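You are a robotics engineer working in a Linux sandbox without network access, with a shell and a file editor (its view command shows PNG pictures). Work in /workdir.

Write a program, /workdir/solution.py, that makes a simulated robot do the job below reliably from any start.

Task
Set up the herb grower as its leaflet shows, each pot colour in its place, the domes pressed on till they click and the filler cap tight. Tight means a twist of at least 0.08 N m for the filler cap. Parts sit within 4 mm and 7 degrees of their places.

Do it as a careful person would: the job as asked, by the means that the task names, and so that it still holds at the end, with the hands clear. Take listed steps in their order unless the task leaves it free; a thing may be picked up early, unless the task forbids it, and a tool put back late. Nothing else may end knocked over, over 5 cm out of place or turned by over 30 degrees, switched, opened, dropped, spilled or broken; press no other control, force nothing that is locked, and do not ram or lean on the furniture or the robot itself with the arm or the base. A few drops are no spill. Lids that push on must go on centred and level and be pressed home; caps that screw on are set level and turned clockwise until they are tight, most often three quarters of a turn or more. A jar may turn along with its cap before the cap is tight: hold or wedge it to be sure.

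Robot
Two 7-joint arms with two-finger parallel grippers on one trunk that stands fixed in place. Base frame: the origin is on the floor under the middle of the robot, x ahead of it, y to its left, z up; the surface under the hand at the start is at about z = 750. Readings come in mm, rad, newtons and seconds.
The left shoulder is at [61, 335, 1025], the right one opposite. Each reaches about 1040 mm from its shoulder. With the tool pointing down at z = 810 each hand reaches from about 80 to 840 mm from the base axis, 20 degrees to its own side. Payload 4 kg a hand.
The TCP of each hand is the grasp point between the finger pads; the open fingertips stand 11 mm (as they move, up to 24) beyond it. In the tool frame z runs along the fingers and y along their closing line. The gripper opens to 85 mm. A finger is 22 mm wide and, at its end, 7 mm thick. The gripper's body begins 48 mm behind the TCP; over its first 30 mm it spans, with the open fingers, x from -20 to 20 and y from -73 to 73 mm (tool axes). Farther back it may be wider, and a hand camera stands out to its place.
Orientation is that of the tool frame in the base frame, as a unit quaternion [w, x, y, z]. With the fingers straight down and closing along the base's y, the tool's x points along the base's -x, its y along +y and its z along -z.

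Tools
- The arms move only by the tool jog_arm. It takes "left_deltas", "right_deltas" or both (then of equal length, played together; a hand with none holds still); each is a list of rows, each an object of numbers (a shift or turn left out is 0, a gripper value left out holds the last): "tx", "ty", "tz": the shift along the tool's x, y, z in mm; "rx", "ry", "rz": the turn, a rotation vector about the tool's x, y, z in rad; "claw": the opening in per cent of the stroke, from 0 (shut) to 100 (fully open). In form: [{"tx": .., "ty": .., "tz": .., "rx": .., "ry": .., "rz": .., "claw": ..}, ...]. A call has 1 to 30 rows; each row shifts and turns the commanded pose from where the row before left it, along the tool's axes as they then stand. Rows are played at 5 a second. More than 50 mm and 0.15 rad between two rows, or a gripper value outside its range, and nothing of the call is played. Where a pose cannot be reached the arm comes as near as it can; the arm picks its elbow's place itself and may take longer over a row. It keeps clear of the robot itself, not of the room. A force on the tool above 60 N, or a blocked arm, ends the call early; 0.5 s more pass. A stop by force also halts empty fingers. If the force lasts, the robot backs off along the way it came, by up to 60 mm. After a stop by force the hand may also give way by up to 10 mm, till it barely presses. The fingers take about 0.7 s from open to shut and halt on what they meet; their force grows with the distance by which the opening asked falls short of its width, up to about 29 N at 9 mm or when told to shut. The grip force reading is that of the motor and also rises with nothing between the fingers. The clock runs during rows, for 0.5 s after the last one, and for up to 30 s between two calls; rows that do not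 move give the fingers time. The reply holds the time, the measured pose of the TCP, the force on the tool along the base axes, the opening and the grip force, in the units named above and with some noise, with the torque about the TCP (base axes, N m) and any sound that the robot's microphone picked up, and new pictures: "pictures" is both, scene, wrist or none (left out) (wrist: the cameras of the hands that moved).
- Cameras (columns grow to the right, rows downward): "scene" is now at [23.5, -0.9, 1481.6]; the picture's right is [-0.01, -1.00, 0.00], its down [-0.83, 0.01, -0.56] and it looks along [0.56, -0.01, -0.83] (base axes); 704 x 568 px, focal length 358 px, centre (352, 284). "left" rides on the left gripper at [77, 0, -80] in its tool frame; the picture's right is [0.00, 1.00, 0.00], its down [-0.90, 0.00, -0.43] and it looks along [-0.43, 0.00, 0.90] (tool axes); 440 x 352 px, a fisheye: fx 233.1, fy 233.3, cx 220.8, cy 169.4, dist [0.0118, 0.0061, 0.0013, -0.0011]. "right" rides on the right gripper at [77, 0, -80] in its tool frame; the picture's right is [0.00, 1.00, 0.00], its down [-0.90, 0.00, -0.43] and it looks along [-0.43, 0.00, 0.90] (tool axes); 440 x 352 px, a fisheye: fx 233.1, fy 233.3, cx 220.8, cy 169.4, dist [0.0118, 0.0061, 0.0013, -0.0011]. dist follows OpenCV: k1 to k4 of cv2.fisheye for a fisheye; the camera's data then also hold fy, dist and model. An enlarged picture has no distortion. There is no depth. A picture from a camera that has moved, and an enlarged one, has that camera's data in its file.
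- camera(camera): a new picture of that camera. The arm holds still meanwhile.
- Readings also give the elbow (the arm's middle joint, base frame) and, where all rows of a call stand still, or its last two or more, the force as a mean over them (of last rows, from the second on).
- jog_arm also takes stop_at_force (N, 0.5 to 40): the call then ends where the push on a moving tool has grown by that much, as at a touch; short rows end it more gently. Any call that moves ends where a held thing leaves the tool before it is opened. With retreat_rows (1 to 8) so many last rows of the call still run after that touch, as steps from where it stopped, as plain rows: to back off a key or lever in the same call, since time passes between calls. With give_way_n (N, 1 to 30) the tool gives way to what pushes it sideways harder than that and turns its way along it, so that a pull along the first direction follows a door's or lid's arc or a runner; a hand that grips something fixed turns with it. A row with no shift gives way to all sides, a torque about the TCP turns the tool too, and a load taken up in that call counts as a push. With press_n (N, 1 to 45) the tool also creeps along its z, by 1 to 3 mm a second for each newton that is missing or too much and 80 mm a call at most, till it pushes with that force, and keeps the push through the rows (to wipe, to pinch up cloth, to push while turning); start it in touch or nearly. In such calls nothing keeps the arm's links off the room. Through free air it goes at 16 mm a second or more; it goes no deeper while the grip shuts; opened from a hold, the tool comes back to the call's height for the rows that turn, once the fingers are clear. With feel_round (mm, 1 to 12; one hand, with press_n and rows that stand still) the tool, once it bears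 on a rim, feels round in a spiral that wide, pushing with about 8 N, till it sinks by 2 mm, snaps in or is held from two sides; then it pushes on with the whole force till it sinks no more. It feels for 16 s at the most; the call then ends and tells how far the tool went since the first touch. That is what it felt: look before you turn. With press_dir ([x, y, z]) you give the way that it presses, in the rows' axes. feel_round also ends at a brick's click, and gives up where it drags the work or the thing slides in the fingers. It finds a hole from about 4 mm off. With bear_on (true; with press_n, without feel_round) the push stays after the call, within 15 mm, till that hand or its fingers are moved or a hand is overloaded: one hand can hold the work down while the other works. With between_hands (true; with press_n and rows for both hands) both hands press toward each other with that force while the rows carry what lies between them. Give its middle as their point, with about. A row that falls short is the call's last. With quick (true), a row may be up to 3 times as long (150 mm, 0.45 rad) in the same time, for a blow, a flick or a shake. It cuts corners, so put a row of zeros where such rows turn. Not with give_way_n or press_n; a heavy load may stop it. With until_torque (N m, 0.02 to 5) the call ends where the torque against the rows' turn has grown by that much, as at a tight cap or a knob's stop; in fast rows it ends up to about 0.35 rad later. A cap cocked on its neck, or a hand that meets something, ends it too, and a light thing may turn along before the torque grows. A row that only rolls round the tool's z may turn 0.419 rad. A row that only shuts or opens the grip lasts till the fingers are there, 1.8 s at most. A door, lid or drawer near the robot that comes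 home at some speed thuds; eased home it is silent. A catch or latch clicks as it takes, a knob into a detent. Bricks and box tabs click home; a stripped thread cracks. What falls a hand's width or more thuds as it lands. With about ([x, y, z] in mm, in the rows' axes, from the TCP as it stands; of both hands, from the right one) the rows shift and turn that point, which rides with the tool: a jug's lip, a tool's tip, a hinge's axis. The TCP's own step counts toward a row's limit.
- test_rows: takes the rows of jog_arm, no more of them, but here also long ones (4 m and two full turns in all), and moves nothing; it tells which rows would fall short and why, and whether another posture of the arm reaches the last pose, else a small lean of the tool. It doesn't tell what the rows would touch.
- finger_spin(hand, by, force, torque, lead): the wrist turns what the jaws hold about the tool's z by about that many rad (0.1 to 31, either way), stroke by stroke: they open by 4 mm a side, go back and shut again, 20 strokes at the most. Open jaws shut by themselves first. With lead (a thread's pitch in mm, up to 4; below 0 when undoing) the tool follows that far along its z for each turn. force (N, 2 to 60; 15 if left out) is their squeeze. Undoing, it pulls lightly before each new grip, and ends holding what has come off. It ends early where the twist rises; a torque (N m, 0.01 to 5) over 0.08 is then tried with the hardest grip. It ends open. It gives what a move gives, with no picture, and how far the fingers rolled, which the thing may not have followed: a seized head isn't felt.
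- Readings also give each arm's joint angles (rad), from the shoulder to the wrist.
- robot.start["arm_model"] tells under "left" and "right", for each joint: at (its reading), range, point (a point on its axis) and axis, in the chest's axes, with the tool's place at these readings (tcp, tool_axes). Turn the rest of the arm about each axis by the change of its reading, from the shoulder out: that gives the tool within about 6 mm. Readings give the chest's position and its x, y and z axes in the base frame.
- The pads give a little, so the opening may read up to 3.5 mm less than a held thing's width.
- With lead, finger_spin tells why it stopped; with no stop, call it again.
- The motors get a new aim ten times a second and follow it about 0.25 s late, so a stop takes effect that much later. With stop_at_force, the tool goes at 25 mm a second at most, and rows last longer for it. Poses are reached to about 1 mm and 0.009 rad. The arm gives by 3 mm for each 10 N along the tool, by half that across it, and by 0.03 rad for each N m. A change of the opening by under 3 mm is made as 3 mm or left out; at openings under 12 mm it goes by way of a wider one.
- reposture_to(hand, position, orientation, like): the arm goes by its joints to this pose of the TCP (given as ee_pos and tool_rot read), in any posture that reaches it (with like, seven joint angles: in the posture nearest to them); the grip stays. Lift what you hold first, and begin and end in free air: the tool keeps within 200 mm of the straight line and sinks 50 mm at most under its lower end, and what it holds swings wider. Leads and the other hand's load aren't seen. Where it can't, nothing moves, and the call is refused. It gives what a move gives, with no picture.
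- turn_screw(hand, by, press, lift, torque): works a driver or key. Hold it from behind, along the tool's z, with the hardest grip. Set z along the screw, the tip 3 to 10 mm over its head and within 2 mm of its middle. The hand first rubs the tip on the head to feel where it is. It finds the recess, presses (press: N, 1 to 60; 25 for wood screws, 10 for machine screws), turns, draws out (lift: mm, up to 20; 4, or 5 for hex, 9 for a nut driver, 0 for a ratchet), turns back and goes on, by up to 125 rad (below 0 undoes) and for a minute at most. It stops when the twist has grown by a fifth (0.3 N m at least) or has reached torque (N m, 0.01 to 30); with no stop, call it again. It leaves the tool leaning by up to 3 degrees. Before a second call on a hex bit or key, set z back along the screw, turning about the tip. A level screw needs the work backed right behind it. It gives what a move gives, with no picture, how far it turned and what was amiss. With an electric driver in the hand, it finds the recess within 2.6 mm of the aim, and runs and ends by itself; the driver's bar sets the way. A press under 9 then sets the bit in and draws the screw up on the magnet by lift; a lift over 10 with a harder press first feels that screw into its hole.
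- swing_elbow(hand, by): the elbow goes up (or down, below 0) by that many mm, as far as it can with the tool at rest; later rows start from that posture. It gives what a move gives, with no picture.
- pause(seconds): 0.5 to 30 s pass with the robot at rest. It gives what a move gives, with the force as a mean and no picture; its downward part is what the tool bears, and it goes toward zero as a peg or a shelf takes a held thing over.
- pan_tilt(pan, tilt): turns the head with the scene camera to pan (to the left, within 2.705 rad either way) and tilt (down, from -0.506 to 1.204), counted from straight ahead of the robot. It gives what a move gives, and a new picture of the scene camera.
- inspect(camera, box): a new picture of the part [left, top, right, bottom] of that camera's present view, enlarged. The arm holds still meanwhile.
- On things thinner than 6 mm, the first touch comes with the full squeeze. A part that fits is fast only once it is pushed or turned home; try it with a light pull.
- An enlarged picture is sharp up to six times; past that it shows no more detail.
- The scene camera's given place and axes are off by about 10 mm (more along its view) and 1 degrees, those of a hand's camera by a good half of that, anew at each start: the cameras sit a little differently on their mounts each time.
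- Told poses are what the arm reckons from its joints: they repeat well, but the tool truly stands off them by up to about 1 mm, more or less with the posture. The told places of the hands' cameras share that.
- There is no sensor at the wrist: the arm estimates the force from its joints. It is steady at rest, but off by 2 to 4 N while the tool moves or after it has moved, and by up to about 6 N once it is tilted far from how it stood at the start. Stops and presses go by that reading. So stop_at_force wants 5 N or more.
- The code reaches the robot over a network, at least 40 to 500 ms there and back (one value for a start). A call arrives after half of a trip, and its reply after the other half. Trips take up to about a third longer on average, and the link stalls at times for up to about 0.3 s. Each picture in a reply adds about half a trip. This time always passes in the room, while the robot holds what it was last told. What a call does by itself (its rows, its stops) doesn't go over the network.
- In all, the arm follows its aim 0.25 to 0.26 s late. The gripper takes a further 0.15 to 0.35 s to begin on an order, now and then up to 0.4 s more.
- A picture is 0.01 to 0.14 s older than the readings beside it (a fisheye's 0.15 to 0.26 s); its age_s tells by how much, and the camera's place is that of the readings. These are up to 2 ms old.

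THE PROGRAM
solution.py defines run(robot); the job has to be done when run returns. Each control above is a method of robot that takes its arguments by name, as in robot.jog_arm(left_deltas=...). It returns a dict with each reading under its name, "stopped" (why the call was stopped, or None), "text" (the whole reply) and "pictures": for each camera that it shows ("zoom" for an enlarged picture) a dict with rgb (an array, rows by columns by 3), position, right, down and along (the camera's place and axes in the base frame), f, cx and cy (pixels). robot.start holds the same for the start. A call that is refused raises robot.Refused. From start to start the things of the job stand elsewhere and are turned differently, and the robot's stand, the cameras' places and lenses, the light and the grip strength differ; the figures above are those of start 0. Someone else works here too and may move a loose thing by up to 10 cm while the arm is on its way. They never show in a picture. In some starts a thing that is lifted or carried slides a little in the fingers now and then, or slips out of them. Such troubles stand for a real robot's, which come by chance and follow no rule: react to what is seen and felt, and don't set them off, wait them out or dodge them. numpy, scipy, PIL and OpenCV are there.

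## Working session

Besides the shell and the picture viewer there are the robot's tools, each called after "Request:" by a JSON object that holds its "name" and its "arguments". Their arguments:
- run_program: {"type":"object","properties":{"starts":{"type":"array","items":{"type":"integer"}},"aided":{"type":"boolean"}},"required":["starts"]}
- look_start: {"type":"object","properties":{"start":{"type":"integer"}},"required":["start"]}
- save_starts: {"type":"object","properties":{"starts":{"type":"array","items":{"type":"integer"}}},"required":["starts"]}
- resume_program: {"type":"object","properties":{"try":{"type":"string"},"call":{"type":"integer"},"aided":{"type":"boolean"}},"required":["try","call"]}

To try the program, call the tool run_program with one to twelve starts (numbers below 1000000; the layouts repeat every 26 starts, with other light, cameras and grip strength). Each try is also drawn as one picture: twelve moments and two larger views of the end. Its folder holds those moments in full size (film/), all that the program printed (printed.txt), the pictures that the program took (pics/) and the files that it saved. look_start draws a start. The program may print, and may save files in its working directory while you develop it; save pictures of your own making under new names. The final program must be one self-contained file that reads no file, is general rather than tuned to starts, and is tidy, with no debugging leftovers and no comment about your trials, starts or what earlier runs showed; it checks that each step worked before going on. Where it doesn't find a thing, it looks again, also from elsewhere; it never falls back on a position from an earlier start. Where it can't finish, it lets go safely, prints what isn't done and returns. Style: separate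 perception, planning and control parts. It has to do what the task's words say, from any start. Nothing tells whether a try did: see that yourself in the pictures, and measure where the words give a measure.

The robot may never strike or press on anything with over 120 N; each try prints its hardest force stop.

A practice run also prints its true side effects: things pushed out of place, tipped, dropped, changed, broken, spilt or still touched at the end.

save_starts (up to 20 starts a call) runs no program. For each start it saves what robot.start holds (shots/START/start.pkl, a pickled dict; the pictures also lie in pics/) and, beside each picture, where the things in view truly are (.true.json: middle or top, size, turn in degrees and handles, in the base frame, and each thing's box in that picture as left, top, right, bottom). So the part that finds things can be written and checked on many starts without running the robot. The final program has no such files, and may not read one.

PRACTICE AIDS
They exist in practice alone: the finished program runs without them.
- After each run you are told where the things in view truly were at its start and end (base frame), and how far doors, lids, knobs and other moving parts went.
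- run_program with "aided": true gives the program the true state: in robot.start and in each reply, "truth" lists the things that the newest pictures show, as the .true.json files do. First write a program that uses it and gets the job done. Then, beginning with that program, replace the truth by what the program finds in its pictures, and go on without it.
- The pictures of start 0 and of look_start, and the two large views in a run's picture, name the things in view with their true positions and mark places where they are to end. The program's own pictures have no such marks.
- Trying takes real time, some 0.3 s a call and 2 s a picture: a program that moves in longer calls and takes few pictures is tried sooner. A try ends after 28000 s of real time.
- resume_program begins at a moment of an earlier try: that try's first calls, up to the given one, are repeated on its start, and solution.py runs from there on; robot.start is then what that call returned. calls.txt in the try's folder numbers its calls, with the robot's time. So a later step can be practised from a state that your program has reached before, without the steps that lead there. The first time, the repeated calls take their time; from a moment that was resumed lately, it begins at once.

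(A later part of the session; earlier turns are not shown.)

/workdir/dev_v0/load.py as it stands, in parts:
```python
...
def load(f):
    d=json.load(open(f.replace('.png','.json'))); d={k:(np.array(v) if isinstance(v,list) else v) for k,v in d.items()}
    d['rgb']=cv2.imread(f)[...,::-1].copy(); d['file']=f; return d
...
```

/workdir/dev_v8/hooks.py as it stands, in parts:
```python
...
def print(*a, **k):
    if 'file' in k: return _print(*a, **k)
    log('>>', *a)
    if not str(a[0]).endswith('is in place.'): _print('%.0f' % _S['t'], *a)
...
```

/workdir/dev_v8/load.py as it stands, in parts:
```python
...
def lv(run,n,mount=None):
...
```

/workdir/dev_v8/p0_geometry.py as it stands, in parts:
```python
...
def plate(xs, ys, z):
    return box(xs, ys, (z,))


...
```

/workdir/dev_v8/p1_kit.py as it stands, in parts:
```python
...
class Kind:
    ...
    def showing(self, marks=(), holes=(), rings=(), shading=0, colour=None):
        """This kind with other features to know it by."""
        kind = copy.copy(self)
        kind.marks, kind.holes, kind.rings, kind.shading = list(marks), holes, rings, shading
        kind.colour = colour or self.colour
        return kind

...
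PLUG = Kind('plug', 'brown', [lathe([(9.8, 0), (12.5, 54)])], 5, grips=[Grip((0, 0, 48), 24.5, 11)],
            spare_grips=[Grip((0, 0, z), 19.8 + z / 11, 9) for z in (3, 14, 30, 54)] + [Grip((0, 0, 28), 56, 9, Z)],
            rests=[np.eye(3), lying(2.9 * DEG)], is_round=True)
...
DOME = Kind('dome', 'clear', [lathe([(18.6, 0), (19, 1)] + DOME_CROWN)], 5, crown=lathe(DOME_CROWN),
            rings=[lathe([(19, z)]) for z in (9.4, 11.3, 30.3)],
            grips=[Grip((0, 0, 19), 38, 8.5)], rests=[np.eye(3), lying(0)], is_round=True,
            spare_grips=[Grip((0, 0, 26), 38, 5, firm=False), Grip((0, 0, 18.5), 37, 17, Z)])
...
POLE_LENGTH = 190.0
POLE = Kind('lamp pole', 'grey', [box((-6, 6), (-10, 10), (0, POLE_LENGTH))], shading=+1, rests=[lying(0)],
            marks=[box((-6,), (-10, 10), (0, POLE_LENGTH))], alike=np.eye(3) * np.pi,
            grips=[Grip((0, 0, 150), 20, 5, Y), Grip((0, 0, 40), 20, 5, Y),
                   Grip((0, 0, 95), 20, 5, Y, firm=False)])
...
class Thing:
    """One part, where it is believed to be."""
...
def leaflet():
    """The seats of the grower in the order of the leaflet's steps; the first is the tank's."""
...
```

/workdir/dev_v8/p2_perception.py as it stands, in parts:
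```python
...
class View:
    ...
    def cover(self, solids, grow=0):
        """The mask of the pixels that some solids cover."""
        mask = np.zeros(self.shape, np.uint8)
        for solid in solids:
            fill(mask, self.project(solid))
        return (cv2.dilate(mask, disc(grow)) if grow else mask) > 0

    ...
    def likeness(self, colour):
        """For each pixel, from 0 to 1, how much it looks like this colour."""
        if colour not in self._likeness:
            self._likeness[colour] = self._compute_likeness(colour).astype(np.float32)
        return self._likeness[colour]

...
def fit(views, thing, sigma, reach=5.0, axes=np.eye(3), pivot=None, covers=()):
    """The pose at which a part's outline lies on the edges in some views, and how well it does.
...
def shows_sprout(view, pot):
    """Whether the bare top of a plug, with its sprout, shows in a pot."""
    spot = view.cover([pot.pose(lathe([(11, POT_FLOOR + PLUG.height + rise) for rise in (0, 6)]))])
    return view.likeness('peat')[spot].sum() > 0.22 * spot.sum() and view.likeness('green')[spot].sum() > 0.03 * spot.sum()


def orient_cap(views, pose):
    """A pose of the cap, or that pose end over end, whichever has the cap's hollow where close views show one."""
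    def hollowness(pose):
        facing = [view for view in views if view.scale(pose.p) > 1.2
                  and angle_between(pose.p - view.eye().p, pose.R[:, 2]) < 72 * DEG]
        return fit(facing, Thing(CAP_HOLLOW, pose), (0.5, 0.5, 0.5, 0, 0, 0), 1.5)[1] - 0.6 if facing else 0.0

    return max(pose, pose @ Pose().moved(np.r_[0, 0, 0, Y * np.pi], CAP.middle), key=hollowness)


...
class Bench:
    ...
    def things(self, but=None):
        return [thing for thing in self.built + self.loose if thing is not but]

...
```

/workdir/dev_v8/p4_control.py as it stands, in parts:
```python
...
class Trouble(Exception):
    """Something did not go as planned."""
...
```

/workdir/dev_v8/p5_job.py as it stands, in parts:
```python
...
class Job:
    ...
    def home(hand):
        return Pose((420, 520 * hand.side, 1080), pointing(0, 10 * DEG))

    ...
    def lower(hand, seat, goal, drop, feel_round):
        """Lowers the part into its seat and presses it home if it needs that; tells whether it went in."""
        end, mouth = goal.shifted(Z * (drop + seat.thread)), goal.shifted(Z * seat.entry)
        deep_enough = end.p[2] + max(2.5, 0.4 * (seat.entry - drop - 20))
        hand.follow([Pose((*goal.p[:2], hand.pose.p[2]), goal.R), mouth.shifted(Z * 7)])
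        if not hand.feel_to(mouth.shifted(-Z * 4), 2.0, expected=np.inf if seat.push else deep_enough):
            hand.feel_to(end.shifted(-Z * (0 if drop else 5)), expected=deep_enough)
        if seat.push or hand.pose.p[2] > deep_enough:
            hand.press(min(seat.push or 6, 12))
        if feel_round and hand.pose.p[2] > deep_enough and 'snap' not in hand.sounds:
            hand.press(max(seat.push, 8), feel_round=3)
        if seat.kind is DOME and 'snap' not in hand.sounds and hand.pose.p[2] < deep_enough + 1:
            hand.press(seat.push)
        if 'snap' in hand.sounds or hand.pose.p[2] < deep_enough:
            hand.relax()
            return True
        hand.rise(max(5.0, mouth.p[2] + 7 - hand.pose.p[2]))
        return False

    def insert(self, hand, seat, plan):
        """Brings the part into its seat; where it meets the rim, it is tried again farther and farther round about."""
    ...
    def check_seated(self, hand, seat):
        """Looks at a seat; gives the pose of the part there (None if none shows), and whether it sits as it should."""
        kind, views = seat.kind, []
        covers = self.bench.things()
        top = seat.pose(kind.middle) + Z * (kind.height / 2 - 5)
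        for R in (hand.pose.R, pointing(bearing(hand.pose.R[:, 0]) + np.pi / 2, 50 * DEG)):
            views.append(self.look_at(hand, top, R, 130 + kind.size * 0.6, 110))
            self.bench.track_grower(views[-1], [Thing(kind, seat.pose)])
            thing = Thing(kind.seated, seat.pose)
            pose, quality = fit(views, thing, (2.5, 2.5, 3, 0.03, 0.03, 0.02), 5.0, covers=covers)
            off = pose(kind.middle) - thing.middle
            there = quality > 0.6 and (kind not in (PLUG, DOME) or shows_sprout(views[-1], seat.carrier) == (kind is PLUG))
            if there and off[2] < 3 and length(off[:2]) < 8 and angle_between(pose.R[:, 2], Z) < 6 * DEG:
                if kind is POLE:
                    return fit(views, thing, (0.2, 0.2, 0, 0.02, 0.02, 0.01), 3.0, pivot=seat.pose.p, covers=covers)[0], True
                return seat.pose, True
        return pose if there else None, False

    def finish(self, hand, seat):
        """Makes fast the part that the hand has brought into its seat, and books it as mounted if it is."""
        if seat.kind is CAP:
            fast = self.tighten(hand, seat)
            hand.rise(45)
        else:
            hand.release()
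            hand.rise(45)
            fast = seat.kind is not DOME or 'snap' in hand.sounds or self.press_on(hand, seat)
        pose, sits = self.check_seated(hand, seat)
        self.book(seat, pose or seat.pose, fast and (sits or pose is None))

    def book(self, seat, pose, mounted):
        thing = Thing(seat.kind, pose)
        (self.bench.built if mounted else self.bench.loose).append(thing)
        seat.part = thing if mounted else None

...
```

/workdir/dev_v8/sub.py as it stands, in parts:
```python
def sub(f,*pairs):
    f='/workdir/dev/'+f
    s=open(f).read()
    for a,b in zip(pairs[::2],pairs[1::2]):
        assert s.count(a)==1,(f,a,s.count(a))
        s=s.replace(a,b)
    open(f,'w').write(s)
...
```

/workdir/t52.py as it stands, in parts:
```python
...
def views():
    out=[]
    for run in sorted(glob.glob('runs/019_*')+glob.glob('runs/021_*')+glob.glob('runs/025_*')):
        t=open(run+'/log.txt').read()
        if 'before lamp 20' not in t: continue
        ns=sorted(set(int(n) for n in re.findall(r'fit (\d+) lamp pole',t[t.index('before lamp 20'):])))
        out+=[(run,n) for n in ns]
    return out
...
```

```bash
cd /workdir; cat dev/p4*.py dev/hooks.py dev/x_drop.py t62.py; cat fall.sh res.sh; cat t17.py t45.py | head -120
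```

```text
# ======================================================================================
# Control
# ======================================================================================

class Trouble(Exception):
    """Something did not go as planned."""


class OutOfReach(Trouble):
    """An arm cannot get to a pose."""


class Slipped(Trouble):
    """A part has left the fingers."""


class Hand:
    """One arm with its gripper and camera. Each move starts from the pose that was last read."""

    def __init__(self, robot, name):
        self.robot, self.name = robot, name
        self.side = 1 if name == 'left' else -1
        self.lens = robot.start['pictures'][name]
        self.camera = Camera(name)
        self.kind = None                        # the kind of the part that it holds,
        self.hold = Pose()                      # that part's pose in the tool frame,
        self.grip = None                        # where it has hold of it,
        self.axes = np.eye(3)                   # and which ways were level and up as it took it
        self.sounds = ''                        # what has been heard since this was last emptied
        self.parked = False
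        self._read(robot.start)

    def _read(self, reply):
        w, x, y, z = reply[self.name + '_tool_rot']
        self.pose = Pose(reply[self.name + '_ee_pos'], Rotation.from_quat([x, y, z, w]).as_matrix())
        self.gap = reply[self.name + '_finger_gap']
        self.force = np.array(reply[self.name + '_ft_force'])
        self.joints = np.array(reply[self.name + '_joint angles'])
        self.reply = reply
        return reply

    def _call(self, control, **arguments):
        try:
            reply = getattr(self.robot, control)(**arguments)
        except self.robot.Refused as refusal:
            raise Trouble(f'{control} was refused: {refusal}') from refusal
        self.sounds += str(reply.get('heard', ''))
        return reply

    @property
    def load(self):
        return Thing(self.kind, self.pose @ self.hold)

    def points(self, gap):
        """Points on the hand, opened this far, and on what it holds, in the tool frame."""
        if self.kind:
            return np.vstack([hand_skin(self.grip.width, self.grip.width), self.hold(self.kind.skin)])
        gap = min(STROKE, 10 * np.ceil(gap / 10))
        return hand_skin(gap, gap)

    def _rows(self, poses, stride=None, swing=0.13):
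        """The rows that lead through some poses, in steps of at most `stride` mm and `swing` rad if so asked."""
        if stride:
            poses = self._paced(poses, stride, swing)
        steps = [a.inverse() @ b for a, b in zip([self.pose] + poses, poses)]
        return [dict(zip(('tx', 'ty', 'tz', 'rx', 'ry', 'rz'), map(float, np.r_[step.p, turn_vector(step.R)])))
                for step in steps]

    def _paced(self, poses, stride, swing):
        poses = [self.pose] + poses
        twists = [np.r_[b.p - a.p, turn_vector(b.R @ a.R.T)] for a, b in zip(poses, poses[1:])]
        times = np.cumsum([0] + [max(length(t[:3]) / stride, length(t[3:]) / swing, 1e-6) for t in twists])
        paced = []
        for time in np.linspace(0, times[-1], int(np.ceil(times[-1])) + 1)[1:]:
            leg = min(np.searchsorted(times, time), len(twists)) - 1
            share = (time - times[leg]) / (times[leg + 1] - times[leg])
            paced.append(poses[leg].moved(twists[leg] * share, poses[leg].p))
        return paced

    def _jog(self, rows, **options):
        """Plays rows; tells whether they were stopped early, and raises Slipped if the load is lost."""
        self.parked = False
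        for first in range(0, len(rows), 30):
            reply = self._read(self._call('jog_arm', **{self.name + '_deltas': rows[first:first + 30]}, **options))
            if self.kind and (self.gap < 0.8 * self.grip.least or 'left the tool' in (reply['stopped'] or '')):
                name, self.kind = self.kind.name, None
                raise Slipped(f'the {name} left the fingers')
            if reply['stopped']:
                return True
        return False

    def reaches(self, poses):
        picked = [poses[i] for i in np.unique(np.linspace(0, len(poses) - 1, 30).round().astype(int))]
        return 'fall short' not in self._call('test_rows', **{self.name + '_deltas': self._rows(picked)})['text']

    def follow(self, poses, gap=None):
        """Goes through some poses in free air and comes to rest, with empty fingers at `gap` if it is given."""
        rows = self._rows(poses, 22 if self.kind else 45) + [{'tz': 0.0}] * 2
        if gap is not None and not self.kind:
            rows[0]['claw'] = 100 * gap / STROKE
        if self._jog(rows):
            raise Trouble(f'the {self.name} arm was stopped: {self.reply["stopped"]}')

    def rise(self, by):
        self.follow([self.pose.shifted(Z * by)])

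    def feel_to(self, target, stride=4.0, expected=-np.inf):
        """Goes down to a pose unless it meets something on the way; tells whether it did.

        The force reading drifts, so a touch above the height at which one is expected has to be felt twice.
        """
        touch = np.inf
        for _ in range(5):
            over = Pose((*target.p[:2], max(target.p[2], self.pose.p[2] - 1)), target.R)
            if not self._jog(self._rows([over, target], stride), stop_at_force=7):
                return False
            if self.pose.p[2] < expected or self.pose.p[2] > touch - 1.5:
                break
            touch, stride = self.pose.p[2], min(stride, 2.5)
        return True

    def press(self, force, **options):
        """Presses straight down with a force."""
        self._jog([{'tz': 0.0}] * 5, press_n=force, press_dir=list(self.pose.R.T @ -Z), **options)

    def relax(self):
        """Takes the push off what the hand bears on."""
        if self.force[2] > 8:
            self._jog(self._rows([self.pose.shifted(Z * (self.force[2] - 4) / 3.3)]) + [{'tz': 0.0}] * 2)

    def set_gap(self, gap):
        self._jog([{'claw': 100 * min(gap, STROKE) / STROKE}])

    def grasp(self, thing, grip):
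        """Shuts the fingers on a part; tells whether they have got something as wide as it."""
        self.set_gap(0)
        if not grip.least < self.gap < grip.width + 3:
            return False
        self.kind, self.grip, self.hold = thing.kind, grip, self.pose.inverse() @ thing.pose
        self.hold.p[1] -= self.hold(grip.point)[1]
        up = unit(self.pose.R[2] * (1, 0, 1))
        self.axes = np.c_[np.cross(Y, up), Y, up]
        return True

    def release(self):
        self.kind = None
        self.set_gap(self.grip.width + RELEASE)

    def screw(self, by, torque):
        """Turns what it holds clockwise; gives how far it went, and whether the twist rose to this torque."""
        self.kind = None
        reply = self._read(self._call('finger_spin', hand=self.name, by=by, force=25, torque=torque, lead=CAP_PITCH))
        return reply['fingers rolled'], 'twist' in (reply['stopped'] or '')

    def unscrew(self):
        """Turns what it holds anticlockwise until that has come off, and has hold of it again."""
        kind, self.kind = self.kind, None
        self._read(self._call('finger_spin', hand=self.name, by=-18, force=25, lead=-CAP_PITCH))
        self.set_gap(0)
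        self.kind = kind

    def reposture(self, pose):
        """Goes to a pose high in free air by the joints, ending with the elbow up and the wrist unwound."""
        x, y, z, w = Rotation.from_matrix(pose.R).as_quat()
        self._read(self._call('reposture_to', hand=self.name, position=pose.p.tolist(), orientation=[w, x, y, z],
                              like=posture(self.side, pose)[0].tolist()))

    def _pixel(self, points):
        """Where some points are in the fisheye picture."""
        local = (self.pose @ CAMERA).inverse()(points)
        angle = np.arctan2(np.linalg.norm(local[:, :2], axis=1), local[:, 2])
        return unit(local[:, :2]) * angle[:, None] * self.lens['f'] + (self.lens['cx'], self.lens['cy'])

    def look(self, points=None, half=120):
        """A view of some points, or else of the middle of the fisheye picture, `half` pixels to each side."""
        middle = np.array([self.lens['cx'], self.lens['cy']])
        if points is not None:
            pixels = np.clip(self._pixel(points), middle - (185, 168), middle + (185, 168))
            middle, half = (pixels.min(0) + pixels.max(0)) / 2, np.ptp(pixels, axis=0) / 2
        corners = np.r_[np.maximum(middle - half, 0), np.minimum(middle + half, self.lens['rgb'].shape[1::-1])]
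        picture = self._call('inspect', camera=self.name, box=corners.tolist())['pictures']['zoom']
        return View(picture, self.camera, [self.pose(solid) for solid in finger_solids(self.gap)])


# ---------------- development hooks ----------------
import time as _time, os as _os, pickle as _pickle, traceback as _tb
np.set_printoptions(suppress=True, precision=2, linewidth=220)
SEED = 0
_S = dict(t=0.0, n=0, truth=None, job=None)
def log(*a):
    with open('log.txt', 'a') as f: print('%6.1f' % _S['t'], *a, file=f)
_print = print
def print(*a, **k):
    if 'file' in k: return _print(*a, **k)
    log('>>', *a)
    if not str(a[0]).endswith('is in place.'): _print('%.0f' % _S['t'], *a)
def _ps(p): return '%s r%s' % (p.p.round(1), np.degrees(turn_vector(p.R)).round(1))
def _tool(p):
    c = turn_onto(p.R[:, 2], -Z) @ p.R[:, 0]
    return '%s yaw %.0f tilt %.0f' % (p.p.round(1), np.degrees(bearing(c)), np.degrees(np.arcsin(p.R[2, 0])))
class _Robot:
    def __init__(s, r):
        s._r = r; s.start = r.start; s.Refused = r.Refused
        if globals().get('_STATE'):
            s.start = dict(r.pause(seconds=0.5)); s.start['pictures'] = {n: r.camera(camera=n)['pictures'][n] for n in ('left', 'right')}
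    def __getattr__(s, name):
        f = getattr(s._r, name)
        def call(**kw):
            r = f(**kw); _S['n'] += 1
            _S['t'] = r.get('time_s', _S['t'])
            if _S['t'] > 2300 and not _S.get('over'): _S['over'] = 1; raise KeyError('dev time cap')
            if r.get('truth'): _S['truth'] = r['truth']
            h = kw.get('hand') or ('left' if 'left_deltas' in kw else 'right')
            if name == 'test_rows':
                if 'fall short' in r['text']: log('  #%d test_rows' % _S['n'], r['text'][:300])
            elif name != 'inspect':
                opt = {k: (np.round(v, 2).tolist() if not isinstance(v, str) else v) for k, v in kw.items() if 'deltas' not in k and k not in ('hand', 'press_dir', 'like', 'orientation')}
                rows = kw.get(h + '_deltas', [])
                w, x, y, z = r[h + '_tool_rot']; P = Pose(r[h + '_ee_pos'], Rotation.from_quat([x, y, z, w]).as_matrix())
                known = ('stopped', 'text', 'pictures', 'time_s', 'truth', 'chest position', 'chest axes', 'head pan, tilt')
                extra = {k: v for k, v in r.items() if k not in known and not k.startswith(('left_', 'right_', 'left joints', 'right joints', 'stopped'))}
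                log('  #%d' % _S['n'], name[:4], h[0], len(rows), opt or '', _tool(P), 'F', r[h + '_ft_force'], 'g', r[h + '_finger_gap'], 'q', np.round(r[h + '_joint angles'], 1), extra or '', r['stopped'] or '')
                if 'feel_round' in kw or name == 'finger_spin':
                    with open('texts.txt', 'a') as g: _print('#%d' % _S['n'], r['text'], file=g)
            return r
        return call
def draw(view, things, covers=(), k=1):
    im = cv2.resize(np.clip(view.rgb[..., ::-1], 0, 255).astype(np.uint8), None, fx=k, fy=k)
    for t, col in things:
        if share_shown(view, t) == 0: continue
        P, N = outline(view, t.kind, t.pose); P = t.pose(P); P = P[view.shows(P, [c for c in covers if c is not t])]
        for u, v in (view.project(P) + .5) * k - .5: cv2.circle(im, (int(round(u)), int(round(v))), 0, col, -1)
        u, v = view.project(t.middle) * k
        if abs(u) < 5000 and abs(v) < 5000 and t.score != 1: cv2.putText(im, '%s%.2f' % (t.kind.name[:3], t.score), (int(u) + 10, int(v)), 0, .4, (255, 0, 0), 1)
    return im
_look = Hand.look
def _hlook(s, *a, **k):
    v = _look(s, *a, **k); v.n = _S['n']; v.truth = _S['truth']; v.drawn = []
    _os.makedirs('views', exist_ok=True)
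    with open('views/%04d.pkl' % v.n, 'wb') as f:
        J = _S['job']; B = J.bench
        ser = lambda T: [(t.kind.name, t.pose.p, t.pose.R, t.score) for t in T]
        _pickle.dump(dict(jpg=cv2.imencode('.png', v.raw)[1], told=(v.told.p, v.told.R), f=v.f, centre=v.centre, name=s.name, wood=s.camera.wood, mount=s.camera.mount, fingers=v.fingers,
                          tool=(s.pose.p, s.pose.R), truth=v.truth, built=ser(B.built) if B else [], loose=ser(B.loose) if B else [], load=ser([s.load]) if s.kind else []), f)
    return v
Hand.look = _hlook
_vinit = View.__init__
def _vi(s, picture, *a): _vinit(s, picture, *a); s.raw = picture['rgb']
View.__init__ = _vi
def _true(view, thing, pose):
    T = [t for t in (getattr(view, 'truth', None) or []) if thing.kind.name.split()[-1] in t['name'] and 'centre' in t]
    if not T: return ''
    m = pose(thing.kind.middle); t = min(T, key=lambda t: length(m - t['centre']))
    return 'true-err %s tilt %s yaw %s' % ((m - t['centre']).round(1), t['tilt'], t['yaw']) if length(m - t['centre']) < 30 else ''
_fit = fit; _quiet = [0]
def fit(views, thing, *a, **k):
    pose, q = _fit(views, thing, *a, **k)
    if not _quiet[0]:
        v = views[-1]
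        log('    fit', v.n, thing.kind.name, 'q %.2f' % q, 'moved', (pose(thing.kind.middle) - thing.middle).round(1), np.degrees(turn_vector(pose.R @ thing.pose.R.T)).round(1), _true(v, thing, pose))
        v.drawn += [(Thing(thing.kind, pose), (255, 0, 255) if not v.drawn else (0, 255, 255))]
        _os.makedirs('ov', exist_ok=True); cv2.imwrite('ov/%04d.jpg' % v.n, draw(v, v.drawn, [c for c in k.get('covers', ()) if c.kind is not v.drawn[0][0].kind or len(v.drawn) == 1]))
    return pose, q
def _hush(f):
    def g(*a, **k):
        _quiet[0] += 1
        try: return f(*a, **k)
        finally: _quiet[0] -= 1
    return g
_cal = _hush(calibrate)
def calibrate(views, tank):
    r = _cal(views, tank); log('calibrated on', len(r), 'tank', _ps(tank.pose), {v.camera.name: (v.camera.mount * [1, 1, 1, 1e3, 1e3, 1e3]).round(1) for v in r}); return r
_notice = _hush(Bench.notice)
def _n(s, views, *a, **k):
    t0 = _time.process_time(); r = _notice(s, views, *a, **k)
    _os.makedirs('ov', exist_ok=True)
    for v in views: cv2.imwrite('ov/%04d.jpg' % v.n, draw(v, [(t, (255, 0, 255)) for t in s.loose], s.built))
    T = [t for t in s.loose if len(views) > 1 or share_shown(views[0], t, s.built) > .7]
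    log('    notice', [v.n for v in views], '%.1fs' % (_time.process_time() - t0), ('\n       ' if len(views) > 1 else '; ').join('%s %s %s%.2f' % (t.kind.name, t.middle.round(1), '' if t.upright else 'tilt %.0f ' % np.degrees(angle_between(t.pose.R[:, 2], Z)), t.score) for t in T))
    return r
Bench.notice = _n
_carve = Bench.carve
def _c(s, views):
    _carve(s, views); a = np.clip((s.clutter - TABLE) * .77, 0, 255).astype(np.uint8); b = np.clip((paint(s.things()) - TABLE > 0) * 80 + (paint(s.things()) - TABLE) * 2, 0, 255).astype(np.uint8)
    cv2.imwrite('map.png', np.dstack([np.where(a > 0, 120, 0).astype(np.uint8), b, a])[::-1, ::-1])
Bench.carve = _c
_plan = plan_part
def plan_part(thing, seat, *a, **k):
    t0 = _time.process_time(); p = _plan(thing, seat, *a, **k)
    log('  plan', thing.kind.name, thing.middle.round(1), '%.1fs' % (_time.process_time() - t0), 'NONE' if p is None else 'cost %.1f side %d pick %s gap %.0f drop %.1f -> %s %s' % (p.cost, p.side, _tool(p.pick), p.gap, p.drop, 'seat' if p.seat is seat else 'STOP', _tool(p.seat.pose @ p.symmetry @ thing.pose.inverse() @ p.pick)))
    return p
_jinit = Job.__init__
_KN = {k.name: k for k in KINDS + [TANK]}
def _ji(s, robot):
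    _S['job'] = s; _jinit(s, robot)
    if globals().get('_STATE'):
        import base64, zlib
        d = _pickle.loads(zlib.decompress(base64.b64decode(_STATE)))
        T = lambda L: [Thing(_KN[n], Pose(p, R), q) for n, p, R, q in L]
        built = T(d['built']); s.bench = Bench(built[0]); s.bench.built = built; s.bench.loose = T(d['loose']); s.bench.clutter = d['clutter']
        for seat, t in zip(s.seats, built): seat.part = t
        for h in s.hands.values(): h.camera.mount, h.camera.wood, h.parked = d['cams'][h.name]
        _S['n'] = d['n'] + 3
_mount = Job.mount
def _m(s, seat):
    ser = lambda T: [(t.kind.name, t.pose.p, t.pose.R, t.score) for t in T]
    _os.makedirs('states', exist_ok=True); import zlib
    with open('states/%04d.z' % _S['n'], 'wb') as f:
        f.write(zlib.compress(_pickle.dumps(dict(n=_S['n'], built=ser(s.bench.built), loose=ser(s.bench.loose), clutter=s.bench.clutter, cams={h.name: (h.camera.mount, h.camera.wood, h.parked) for h in s.hands.values()}))))
    log('== state', _S['n'], 'before', seat.kind.name, s.seats.index(seat))
    return _mount(s, seat)
Job.mount = _m
Job.__init__ = _ji
_run = run
def run(robot):
    try: (globals().get('experiment') or _run)(_Robot(robot))
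    except Exception:
        log(_tb.format_exc()); _print(_tb.format_exc()[-90:])
_study = _hush(Bench.study)
def _st(s, views, thing):
    t0 = _time.process_time(); r = _study(s, views, thing)
    _os.makedirs('ov', exist_ok=True)
    for v in views: cv2.imwrite('ov/%04d.jpg' % v.n, draw(v, [(r or thing, (255, 0, 255))], s.built))
    log('    study', [v.n for v in views], '%.1fs' % (_time.process_time() - t0), thing.kind.name, thing.middle.round(1), '->', r and '%s tilt %.0f bottom %.1f %.2f %s' % (r.middle.round(1), np.degrees(angle_between(r.pose.R[:, 2], Z)), r.bottom, r.score, _true(views[-1], r, r.pose)))
    return r
Bench.study = _st

# ---- dev only: let go of some parts over the deck, to practise the recovery
_D = dict(todo=None)
_follow = Hand.follow
def _f(s, poses, gap=None):
    J = _S['job']
    if J.bench and _D['todo'] is None:
        rng = _D['rng'] = np.random.default_rng(int(abs(s.robot.start['left_ee_pos'][0] * 10 + s.robot.start['right_ee_pos'][1] * 1000)) + SEED)
        _D['todo'] = set([int(rng.choice([1, 19, 20])), 2 + int(rng.integers(10)), 12 + int(rng.integers(7))])
        log('DROPS', sorted(_D['todo']))
    index = next((i for i, seat in enumerate(J.seats) if not seat.part), None)
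    if s.kind and _D['todo'] and index in _D['todo'] and len(poses) > 5 and length((poses[-1].p - J.seats[index].pose.p)[:2]) < 70:
        P = s._paced(poses, 22, .13)
        inside = [i for i, p in enumerate(P) if np.all(abs(J.bench.tank.pose.inverse()((p @ s.hold)(s.kind.middle))[:2]) < (85, 130))]
        if _D['rng'].random() < .5 or not s.kind.is_round: inside = list(range(4, len(P)))
        if inside:
            _D['todo'].discard(index)
            i = max(3, _D['rng'].choice(inside[:max(1, len(inside) - 2)]))
            rows = s._rows(P[:i + 1]); rows[-2]['claw'] = 100 * (s.grip.width + 12) / STROKE
            name, s.kind = s.kind.name, None
            log('FORCED DROP of', name, 'at', J.bench.tank.pose.inverse()(P[i].p).round())
            s._jog(rows + [{'tz': 0.0}] * 3); s.set_gap(0)
            raise Slipped(f'the {name} left the fingers')
    return _follow(s, poses, gap)
Hand.follow = _f
_spot = Bench.spot_on_deck
def _sp(s, views, kind):
    r = _spot(s, views, kind); log('    spot', [v.n for v in views], kind.name, r and r.middle.round(1), [(t['name'], t['centre'], t['tilt']) for t in views[-1].truth or [] if kind.name.split()[-1] in t['name'] and 'centre' in t and t['centre'][2] > 800])
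    for v in views: cv2.imwrite('ov/%04d.jpg' % v.n, draw(v, [(r, (255, 0, 255))] if r else []))
    return r
Bench.spot_on_deck = _sp
SEED = 0
exec(open('t45.py').read().split("if __name__=='__main__':\n    run")[0])
import re,collections
res=[]
for run in sorted(glob.glob('runs/025_*')+glob.glob('runs/026_*')+glob.glob('runs/031_*')):
    L=open(run+'/log.txt').read().split('\n'); kind=None; idx=None
    for i,l in enumerate(L):
        m=re.search(r'== state (\d+) before (.*) (\d+)$',l)
        if m: kind=KN[m.group(2)]; idx=int(m.group(3)); continue
        m=re.search(r'fit (\d+) (.*) q ([\d.]+) moved',l)
        if m and kind and m.group(2)==kind.name:
            n=int(m.group(1))
            # a seat check: preceded by a track_grower fit of the deck in the same view, with empty hand
            if i and ('fit %d pot deck'%n in L[i-1]) and not (kind is DECK and 'fit %d pot deck'%n in L[i+1]):
                v=lv(run[5:],n)
                if v.load: continue
                S=leaflet()
                for s,t in zip(S,v.built): s.part=t
                # which seat: nearest open of this kind to the view's axis
                cand=[s for s in S if s.kind is kind and not s.part] or [S[idx]]
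                seat=min(cand,key=lambda s:length(v.project(s.pose(kind.middle))-v.centre))
                th=Thing(kind,seat.pose)
                T=[t for t in v.truth or [] if kind.name.split()[-1]==t['name'].split()[-1] and 'centre' in t]
                d=min([length(th.middle-t['centre']) for t in T],default=-1)
                nxt=next((x for x in L[i+1:i+4] if 'fit %d'%n not in x),'')
                like=v.likeness(th.colour)[v.cover(kind.patches(th.pose))&~v.blind].mean()
                res.append((kind.name.split()[-1],run[5:],n,float(m.group(3)),round(float(like),2),round(d,1),'in place' in nxt))
pickle.dump(res,open('tmp/seated.pkl','wb'))
by=collections.defaultdict(list)
for r in res: by[r[0]].append(r)
for k,R in by.items():
    ok=[r for r in R if r[6]]; print(k,len(ok),'booked: q pct',np.percentile([r[3] for r in ok],[0,2,10,50]),'like',np.percentile([r[4] for r in ok],[0,2,10,50]))
    print('   low:',[r[1:6] for r in sorted(ok,key=lambda r:r[3])[:4]])
    print('   not booked:',[r[1:6] for r in sorted([r for r in R if not r[6]],key=lambda r:-r[3])[:7]])
#!/bin/sh
# fall.sh run state side x y steps
cd /workdir; ./res.sh $1 $2 dev/x_fall.py; echo "FALL=($3,($4,$5),$6)" >> solution.py
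#!/bin/sh
# res.sh run n [extra.py]: build solution.py that resumes from the saved state n of that run
cd /workdir; ./mk.sh $3; python3 -c "
import base64,glob
print('_STATE=%r'%base64.b64encode(open(glob.glob('runs/$1*/states/%04d.z'%$2)[0],'rb').read()))" >> solution.py
exec(open('/workdir/dev/load.py').read())
import zlib
def state(run,n):
    d=pickle.loads(zlib.decompress(open(glob.glob(f'/workdir/runs/{run}*/states/{n:04d}.z')[0],'rb').read()))
    T=lambda L:[Thing(KN[n],Pose(p,R),q) for n,p,R,q in L]
    built=T(d['built']); b=Bench(built[0]); b.built=built; b.loose=T(d['loose']); b.clutter=d['clutter']
    S=leaflet()
    for s,t in zip(S,built): s.part=t
    return b,S,S[len(built)]
def tl(p):
    c=turn_onto(p.R[:,2],-Z)@p.R[:,0]
    return '%s yaw %.0f tilt %.0f'%(p.p.round(1),np.degrees(bearing(c)),np.degrees(np.arcsin(p.R[2,0])))
def chain(b,thing,seat):
    put=False
    for i in range(4):
        t0=time.time(); p=plan_part(thing,seat,b,put,[])
        if p is None: print('NONE %.1fs'%(time.time()-t0)); return
        end=p.seat.pose@p.symmetry
        print('  %.1fs cost %.1f side %d grip %s gap %.0f pick %s -> %s %s tilt %.0f'%(time.time()-t0,p.cost,p.side,p.grip.point,p.gap,tl(p.pick),'seat' if p.seat is seat else 'STOP',tl(end@thing.pose.inverse()@p.pick),np.degrees(angle_between(end.R[:,2],Z))))
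        if p.seat is seat: return
        thing.pose=end; put=True
if __name__=='__main__':
    b,S,seat=state('015_start21',253)
    chain(b,b.parts(PLUG)[0],seat)
    for n,rest in ((89,1),(89,2)):
        b,S,seat=state('015_start21',n); t=b.parts(seat.kind)[0]; t.pose=resting(t.kind,t.kind.rests[rest],1.0,(430,250),TABLE); print(t.kind.name,rest); chain(b,t,seat)
    for R in (lying(0),turn(Y*np.pi)):
        b,S,seat=state('015_start1',sorted(int(f[-6:-2]) for f in glob.glob('runs/015_start1/states/*'))[11]); t=b.parts(seat.kind)[0]; t.pose=resting(t.kind,R,1.0,(430,250),TABLE); print(t.kind.name); chain(b,t,seat)
exec(open('t17.py').read().split("if __name__")[0])
def bench_at(run,n,before):
    b,S,seat=state(run,before); v=lv(run,n)
    b.built=v.built; b.tank=v.built[0]; b.loose=v.loose
    for s,t in zip(S,b.built): s.part=t
    return b,S,S[len(b.built)]
def last_state(run,n): return max(k for k in (int(f[-6:-2]) for f in glob.glob(f'runs/{run}/states/*')) if k<n)
if __name__=='__main__':
    run='021_start60'; b,S,seat=bench_at(run,257,last_state(run,257))
    t=[t for t in b.loose if t.kind is PLUG and t.middle[2]>820][0]
    print(t.middle,t.pose.R[:,2])
    R=Relief(b)
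    for g in PLUG.grips+PLUG.spare_grips+[Grip((0,0,52),24.7,4),Grip((0,0,58),24.7,4)]:
        D=[(R.depth(tool(hand_skin(g.width+12,g.width)),2,False),strain(1,tool),tl(tool)) for _,tool in grasps(t,[g])]
        print(g.point,len(D),min(D) if D else '')
```

```bash
cd /workdir; cat dev/load.py; cat > t63.py <<'E'
exec(open('t45.py').read().split("if __name__=='__main__':\n    run")[0])
import re
R=pickle.load(open('tmp/seated.pkl','rb'))
for k,run,n,q,like,d,booked in R:
    if k!='pole': continue
    v=lv(run,n); S=leaflet()
    for s,t in zip(S,v.built): s.part=t
    seat=S[19]
    th=Thing(POLE.seated,seat.pose)
    pose,qq=fit([v],th,(2.5,2.5,3,.03,.03,.02),5.0,covers=v.built)
    top=pose(plate((-5,5),(-9,9),POLE_LENGTH))
    m=v.cover([top])&~v.blind
    t2=Thing(POLE.showing([plate((-6,6),(-10,10),POLE_LENGTH)]),pose)
    p2,q2=fit([v],t2,(1.5,1.5,1.5,0,0,.02),3.0)
    print(run,n,'q %.2f top like %.2f top q %.2f'%(qq,v.likeness('grey')[m].mean(),q2),d,booked)
E
python3 t63.py
```

```text
import glob,json,cv2,numpy as np,time,pickle,sys
sys.path.insert(0,'/workdir')
from mont import mont
for f in sorted(glob.glob('/workdir/dev/p[0-9]_*.py')): exec(compile(open(f).read(),f,'exec'))
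np.set_printoptions(suppress=True,precision=2,linewidth=220)
_h=open('/workdir/dev/hooks.py').read(); exec(_h[_h.index('def draw('):_h.index('_look = Hand')])
KN={k.name:k for k in KINDS+[TANK]}
class Cam: pass
_cams={}
def lv(run,n,mount=None):
    run=glob.glob(f'/workdir/runs/{run}*')[0] if '/' not in run else run
    d=pickle.load(open(f'{run}/views/{n:04d}.pkl','rb'))
    if (run,d['name']) not in _cams:
        c=Cam(); c.name=d['name']; c.wood=d['wood']; c.mount=np.zeros(6)
        for f in sorted(glob.glob(f'{run}/views/*.pkl'))[::-1]:
            e=pickle.load(open(f,'rb'))
            if e['name']==c.name: c.mount=e['mount']; c.wood=e['wood']; break
        _cams[run,d['name']]=c
    p,R=d['told']; raw=cv2.imdecode(d['jpg'],1)
    v=View(dict(rgb=raw,position=p,right=R[:,0],down=R[:,1],along=R[:,2],f=d['f'],cx=d['centre'][0]+.5,cy=d['centre'][1]+.5),_cams[run,d['name']],d['fingers'])
    T=lambda L:[Thing(KN[n],Pose(p,R),s) for n,p,R,s in L]
    v.n=n; v.raw=raw; v.tool=Pose(*d['tool']); v.truth=d['truth']; v.built=T(d['built']); v.loose=T(d['loose']); v.load=(T(d['load']) or [None])[0]
    return v
def nums(run):
    run=glob.glob(f'/workdir/runs/{run}*')[0] if '/' not in run else run
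    return [int(f[-8:-4]) for f in sorted(glob.glob(f'{run}/views/*.pkl'))]
def survey(run):
    N=nums(run); V=[lv(run,n) for n in N[:15]]
    return [v for v in V if v.eye().p[2]>1200][:8],V[14].built[0]
def mapim(b):
    a=np.clip((b.clutter-TABLE)*.77,0,255).astype(np.uint8); g=paint(b.things())-TABLE; g=np.clip((g>0)*80+g*2,0,255).astype(np.uint8)
    return np.dstack([np.where(a>0,120,0).astype(np.uint8),g,a])[::-1,::-1]
M=(255,0,255)
025_start104 481 q 0.71 top like 0.99 top q 0.70 -1 True
025_start105 482 q 0.64 top like 1.00 top q 0.56 -1 True
025_start106 490 q 0.91 top like 0.99 top q 0.86 -1 True
025_start107 514 q 0.85 top like 1.00 top q 0.88 -1 True
025_start108 456 q 0.72 top like 0.98 top q 0.83 -1 True
025_start109 567 q 0.88 top like 1.00 top q 0.83 -1 True
025_start110 475 q 0.93 top like 1.00 top q 1.00 -1 True
025_start111 455 q 0.60 top like 1.00 top q 0.56 -1 True
025_start112 463 q 0.77 top like 0.99 top q 0.96 -1 True
025_start113 526 q 0.75 top like 1.00 top q 0.74 -1 True
025_start114 472 q 0.63 top like 0.99 top q 0.52 -1 True
025_start115 483 q 0.88 top like 0.99 top q 0.75 -1 True
026_start117 676 q 0.61 top like 0.99 top q 0.64 1.4 True
026_start119 558 q 0.71 top like 0.99 top q 0.62 1.8 True
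026_start121 637 q 0.62 top like 1.00 top q 0.52 1.4 True
026_start123 744 q 0.64 top like 1.00 top q 0.52 1.3 True
026_start125 571 q 0.73 top like 0.98 top q 0.56 1.8 True
031_start128 842 q 0.71 top like 1.00 top q 0.72 1.1 True
031_start130 522 q 0.23 top like 1.00 top q 0.17 191.2 False
031_start130 525 q 0.29 top like 0.00 top q 0.38 191.3 False
031_start131 627 q 0.72 top like 0.96 top q 0.56 0.7 True
031_start132 570 q 0.76 top like 1.00 top q 0.92 0.4 True
031_start134 644 q 0.66 top like 0.97 top q 0.52 1.2 True
031_start135 881 q 0.88 top like 0.99 top q 0.74 2.2 True
031_start136 568 q 0.26 top like 0.85 top q 0.50 253.1 False
031_start136 571 q 0.33 top like 0.00 top q 0.31 252.9 False
031_start137 634 q 0.56 top like 0.00 top q 0.38 226.3 False
031_start137 637 q 0.19 top like 0.00 top q 0.16 225.2 False
031_start137 675 q 0.75 top like 1.00 top q 0.83 1.3 True
031_start138 800 q 0.81 top like 1.00 top q 1.00 1.9 True
031_start139 620 q 0.67 top like 0.00 top q 0.43 151.4 True
```

```bash
cd /workdir; python3 - <<'E'
import pickle,collections
R=pickle.load(open('tmp/seated.pkl','rb'))
# seat checks that needed a second view
prev=None
for r in R:
    if prev and prev[1]==r[1] and prev[0]==r[0] and 0<r[2]-prev[2]<=5 and not prev[6]:
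        print(prev,'|',r[2:])
    prev=r
print(len(R))
E
```

```text
('pot', '025_start109', 84, 0.0, 0.0, -1, False) | (88, 0.11, 0.0, -1, False)
('dome', '025_start109', 369, 0.49, 0.89, -1, False) | (372, 0.68, 0.87, -1, True)
('dome', '026_start117', 452, 0.59, 0.71, 75.6, False) | (455, 0.56, 0.8, 74.8, True)
('float', '026_start117', 575, 0.23, 0.0, 284.3, False) | (578, 0.17, 0.0, 284.6, False)
('deck', '026_start118', 75, 0.36, 0.28, 167.0, False) | (78, 0.17, 0.23, 167.0, False)
('plug', '026_start119', 250, 0.42, 0.0, 74.6, False) | (253, 0.36, 0.0, 74.9, False)
('deck', '026_start120', 63, 0.09, 0.31, 192.5, False) | (66, 0.33, 0.19, 192.5, False)
('pot', '026_start121', 215, 0.17, 0.0, 75.2, False) | (218, 0.0, 0.0, 75.0, False)
('dome', '026_start121', 502, 0.47, 0.86, 2.6, False) | (505, 0.99, 0.9, 2.0, True)
('deck', '026_start122', 63, 0.51, 0.55, 104.2, False) | (66, 0.3, 0.5, 104.2, False)
('plug', '026_start123', 218, 0.43, 0.0, 77.9, False) | (221, 0.41, 0.0, 78.1, False)
('dome', '026_start123', 495, 0.77, 0.0, 367.7, False) | (498, 0.72, 0.0, 367.7, False)
('pot', '026_start124', 106, 0.0, 0.0, 74.8, False) | (109, 0.17, 0.0, 74.0, False)
('plug', '026_start126', 263, 0.48, 0.0, 73.0, False) | (266, 0.47, 0.0, 72.8, False)
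('deck', '026_start127', 63, 0.32, 0.34, 208.3, False) | (66, 0.23, 0.27, 208.3, False)
('dome', '031_start128', 403, 0.26, 0.0, 161.2, False) | (406, 0.45, 0.0, 161.0, False)
('dome', '031_start128', 406, 0.45, 0.0, 161.0, False) | (409, 1.0, 0.0, 136.1, False)
('dome', '031_start128', 409, 1.0, 0.0, 136.1, False) | (412, 0.66, 0.0, 136.2, False)
('dome', '031_start128', 685, 1.0, 0.0, 79.8, False) | (688, 0.76, 0.0, 80.2, False)
('plug', '031_start129', 204, 0.33, 0.0, 104.4, False) | (207, 0.36, 0.0, 104.6, False)
('pot', '031_start130', 82, 0.16, 0.0, 129.3, False) | (85, 0.1, 0.0, 129.0, False)
('pole', '031_start130', 522, 0.24, 0.33, 191.2, False) | (525, 0.28, 0.11, 191.3, False)
('plug', '031_start131', 238, 0.41, 0.11, 74.7, False) | (241, 0.44, 0.38, 74.8, False)
('cap', '031_start131', 476, 0.17, 0.0, -1, False) | (479, 0.06, 0.0, -1, False)
('lamp', '031_start131', 644, 0.51, 0.18, 326.5, False) | (647, 0.25, 0.17, 326.4, False)
('deck', '031_start132', 63, 0.39, 0.33, 167.2, False) | (66, 0.15, 0.23, 167.2, False)
('dome', '031_start133', 405, 0.12, 0.0, 133.4, False) | (408, 0.67, 0.0, 133.8, False)
('deck', '031_start134', 63, 0.43, 0.63, 91.3, False) | (66, 0.21, 0.53, 91.3, False)
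('pot', '031_start134', 123, 0.16, 0.0, 147.1, False) | (126, 0.13, 0.0, 146.1, False)
('cap', '031_start134', 513, 0.23, 0.0, -1, False) | (516, 0.15, 0.0, -1, False)
('pot', '031_start135', 83, 0.15, 0.0, 74.0, False) | (87, 0.12, 0.0, 74.7, False)
('dome', '031_start135', 363, 0.58, 0.0, 152.1, False) | (366, 0.66, 0.0, 151.7, False)
('dome', '031_start135', 554, 0.78, 0.0, 75.9, False) | (557, 0.86, 0.0, 75.7, False)
('dome', '031_start135', 677, 0.79, 0.0, 75.6, False) | (680, 0.82, 0.0, 75.5, False)
('plug', '031_start136', 242, 0.5, 0.09, 65.7, False) | (245, 0.45, 0.47, 66.9, False)
('plug', '031_start136', 245, 0.45, 0.47, 66.9, False) | (248, 0.48, 0.0, 74.5, False)
('plug', '031_start136', 248, 0.48, 0.0, 74.5, False) | (251, 0.59, 0.0, 74.7, False)
('float', '031_start136', 483, 0.15, 0.0, 100.3, False) | (486, 0.07, 0.0, 99.9, False)
('pole', '031_start136', 568, 0.18, 0.17, 253.1, False) | (571, 0.23, 0.2, 252.9, False)
('plug', '031_start137', 190, 0.46, 0.0, 43.5, False) | (193, 0.43, 0.0, 43.6, False)
('plug', '031_start137', 193, 0.43, 0.0, 43.6, False) | (196, 0.35, 0.41, 52.9, False)
('plug', '031_start137', 196, 0.35, 0.41, 52.9, False) | (199, 0.34, 0.06, 54.0, False)
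('plug', '031_start137', 199, 0.34, 0.06, 54.0, False) | (202, 0.42, 0.0, 49.7, False)
('plug', '031_start137', 202, 0.42, 0.0, 49.7, False) | (206, 0.42, 0.0, 50.3, False)
('dome', '031_start137', 419, 0.39, 0.86, 2.9, False) | (422, 0.87, 0.92, 0.6, True)
('float', '031_start137', 556, 0.56, 0.0, 21.6, False) | (559, 0.4, 0.02, 21.7, False)
('pole', '031_start137', 634, 0.57, 0.32, 226.3, False) | (637, 0.41, 0.13, 225.2, False)
('dome', '031_start138', 661, 1.0, 0.0, 74.7, False) | (664, 0.72, 0.0, 74.6, False)
('plug', '031_start139', 285, 0.44, 0.29, 77.5, False) | (288, 0.53, 0.47, 76.9, False)
('plug', '031_start139', 288, 0.53, 0.47, 76.9, False) | (291, 0.25, 0.0, 78.5, False)
('plug', '031_start139', 291, 0.25, 0.0, 78.5, False) | (294, 0.53, 0.0, 78.3, False)
('dome', '031_start139', 482, 0.67, 0.0, 81.4, False) | (485, 0.73, 0.0, 81.1, False)
('lamp', '031_start139', 656, 0.45, 0.13, 222.8, False) | (659, 0.31, 0.16, 222.9, True)
666
```

```bash
cd /workdir; cat dev/sub.py; cat dev/x_fall.py; python3 - <<'E'
import sys; sys.path.insert(0,'dev')
from sub import *
sub('dev/p2_perception.py','''def orient_cap(views, pose):''','''def shows_in_seat(view, seat, pose, quality):
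    """Whether a fit of this quality means that a part is in its seat; some outlines are easily met by other things."""
    if seat.kind is POLE:
        top = view.cover([pose(plate((-5, 5), (-9, 9), POLE_LENGTH))])
        return quality > 0.45 and view.likeness('grey')[top].sum() > 0.7 * top.sum()
    return quality > 0.6 and (seat.kind not in (PLUG, DOME) or shows_sprout(view, seat.carrier) == (seat.kind is PLUG))


def orient_cap(views, pose):''')
sub('dev/p5_job.py','''there = quality > 0.6 and (kind not in (PLUG, DOME) or shows_sprout(views[-1], seat.carrier) == (kind is PLUG))''','''there = shows_in_seat(views[-1], seat, pose, quality)''',
'''        """Makes fast the part that the hand has brought into its seat, and books it as mounted if it is."""''',
'''        """Makes fast the part that the hand has brought into its seat, and books it as mounted if it is.

        It has to be seen there, unless it was felt to go home.
        """''',
'''        self.book(seat, pose or seat.pose, fast and (sits or pose is None))
''','''        if pose or seat.push:
            self.book(seat, pose or seat.pose, fast and (sits or not pose))
''',
'''        if feel_round and hand.pose.p[2] > deep_enough and 'snap' not in hand.sounds:''',
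'''        if hand.pose.p[2] < end.p[2] - 14:
            raise Trouble(f'nothing is there to take the {seat.kind.name}')
        if feel_round and hand.pose.p[2] > deep_enough and 'snap' not in hand.sounds:''')
E
./lg.sh 031_start129 0 3000 260 | grep -n -B3 -A25 "FORCED DROP of plug" | cut -c1-260 | head -120
```

```text
def sub(f,*pairs):
    f='/workdir/dev/'+f
    s=open(f).read()
    for a,b in zip(pairs[::2],pairs[1::2]):
        assert s.count(a)==1,(f,a,s.count(a))
        s=s.replace(a,b)
    open(f,'w').write(s)
def between(f,a,b,new):
    f='/workdir/dev/'+f
    s=open(f).read()
    assert s.count(a)==1,(f,a,s.count(a))
    i=s.index(a); j=s.index(b,i+1) if b else len(s)
    open(f,'w').write(s[:i]+new+s[j:])

def experiment(robot):
    side, pick, steps = FALL
    job = Job(robot); hand = job.hands[side]; hand.parked = False; job.hands[-side].parked = True
    seat = next(s for s in job.seats if not s.part); kind = seat.kind
    job.bench.loose.remove(min(job.bench.parts(kind), key=lambda t: length(t.middle[:2] - pick)))
    hand.hold = Pose(-kind.grips[0].point * (1, -1, -1), DOWN)
    job.find_fallen(hand, kind)
    fell = job.fell_at; first = [True]; _att = job.attempt
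    def att(*a):
        if first: job.fell_at = fell; first.pop()
        return _att(*a)
    job.attempt = att
    try:
        for seat in [s for s in job.seats if not s.part][:steps]:
            if not seat.part: job.mount(seat); _print('ok', seat.kind.name)
    except Trouble as t: print('Giving up', t)
    job.clear_hands()
223- 320.6 fit 195 plug q 0.94 moved [-0.1 0. 0. ] [0. 0. 0.] true-err [0.4 0.6 0. ] tilt 0 yaw 42.0
224- 323.4 #196 l 8 {'stop_at_force': 7} [693.4 63.8 812.5] yaw -45 tilt 10 F [-0.9, -0.4, -0.9] g 51.1 
225- 325.4 #197 l 1 [693.5 63.8 813. ] yaw -45 tilt 11 F [-0.9, -0.3, -0.8] g 24.4 
226: 325.4 FORCED DROP of plug at [ 71. 88. 169.]
227- 328.3 #199 l 10 [637.8 48.2 918.8] yaw -45 tilt 10 F [-0.4, 0.0, -1.3] g 35.9 {'heard': 'thud'} 
228- 329.8 #200 l 1 [637.8 48.2 918.7] yaw -45 tilt 10 F [-0.5, -0.1, -1.2] g 0.0 
229- 329.8 >> Looking again: the plug left the fingers.
230- 331.1 #201 l 3 [636.9 47.9 958.2] yaw -45 tilt 10 F [-0.3, 0.8, -0.4] g 0.0 
231- 332.8 #203 l 4 [587.3 49.7 900.4] yaw -45 tilt 10 F [1.1, 0.4, 0.8] g 85.1 
232- 332.8 fit 204 pot deck q 0.99 moved [-0. -0.1 0. ] [0. 0. 0.1] true-err [-0.2 0.1 -0. ] tilt 0 yaw -90.0
233- 332.8 fit 204 plug q 0.33 moved [ 3. -3. 2.7] [0.9 0.9 0. ] 
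234- 337.2 #206 l 16 [561.2 -4.5 874.6] yaw 45 tilt 50 F [0.3, 1.2, -1.0] g 85.1 
235- 337.2 fit 207 pot deck q 0.81 moved [0.7 0. 0. ] [ 0. -0. -0.1] true-err [ 0.5 0.1 -0. ] tilt 0 yaw -90.0
236- 337.2 fit 207 plug q 0.36 moved [ 0.7 -0.8 0.4] [0. 0.3 0. ] 
237- 341.8 #209 l 16 [657.7 29.5 975.9] yaw -45 tilt 10 F [0.0, 0.6, 0.1] g 85.1 
238- 341.8 notice [210] 1.1s plug [686.6 6. 761.2] tilt 87 0.86; lamp pole [797.8 56.5 756. ] tilt 90 0.53
239- 341.8 plan plug [686.6 6. 761.2] 4.5s cost 35.1 side 1 pick [691.4 8.1 772.7] yaw 23 tilt 5 gap 68 drop 0.0 -> STOP [579.1 155. 772.7] yaw -100 tilt 5
240- 341.8 plan plug [413.3 -96.7 777. ] 1.8s cost 1.6 side -1 pick [412.7 -97.8 811.8] yaw 60 tilt 5 gap 50 drop 12.2 -> seat [600.4 34.1 849.6] yaw 60 tilt 5
241- 353.5 #212 l 15 [ 419.1 520.5 1078.7] yaw -0 tilt 10 F [1.0, 1.3, -1.4] g 85.1 
242- 357.0 #214 r 13 [412.3 -99.5 870.7] yaw 60 tilt 5 F [-1.3, -0.2, -0.6] g 85.1 
243- 357.0 notice [215] 0.3s plug [412.7 -96.2 777. ] 0.93; plug [ 414.1 -236.7 777. ] 0.88; plug [ 363.3 -156.6 777. ] 0.85
244- 357.0 fit 215 plug q 0.90 moved [-0. -0. -0.] [-0. 0. -0.] true-err [-0.3 -0.3 -0. ] tilt 0 yaw 173.0
245- 357.0 plan plug [412.7 -96.2 777. ] 1.1s cost 1.6 side -1 pick [412.1 -97.3 811.8] yaw 60 tilt 5 gap 50 drop 12.2 -> seat [600.4 34.1 849.6] yaw 60 tilt 5
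246- 360.1 #217 r 3 [411.7 -97.4 842.6] yaw 60 tilt 5 F [-1.4, -1.6, -0.7] g 50.3 
247- 360.1 fit 218 plug q 0.95 moved [-0. 0.2 -0. ] [-0. 0. -0.] true-err [-0.3 -0.1 -0. ] tilt 0 yaw 173.0
248- 362.9 #219 r 8 {'stop_at_force': 7} [412.6 -96.4 812.2] yaw 60 tilt 5 F [-2.6, 1.7, 0.6] g 50.3 
249- 364.4 #220 r 1 [412.7 -96.4 812.5] yaw 60 tilt 5 F [-2.8, 1.6, 0.8] g 24.8 
250- 368.5 #222 r 16 [601.2 33.5 923.1] yaw 60 tilt 5 F [-2.2, -0.1, -0.7] g 24.8 
251- 368.5 fit 223 plug q 0.80 moved [-0.2 0.1 -0. ] [-0.1 0.1 -0. ] true-err [ 0.1 -0.3 -0.4] tilt 0 yaw 173.0Traceback (most recent call last):
  File "<stdin>", line 3, in <module>
  File "/workdir/dev/sub.py", line 3, in sub
    s=open(f).read()
      ~~~~^^^
FileNotFoundError: [Errno 2] No such file or directory: '/workdir/dev/dev/p2_perception.py'
```

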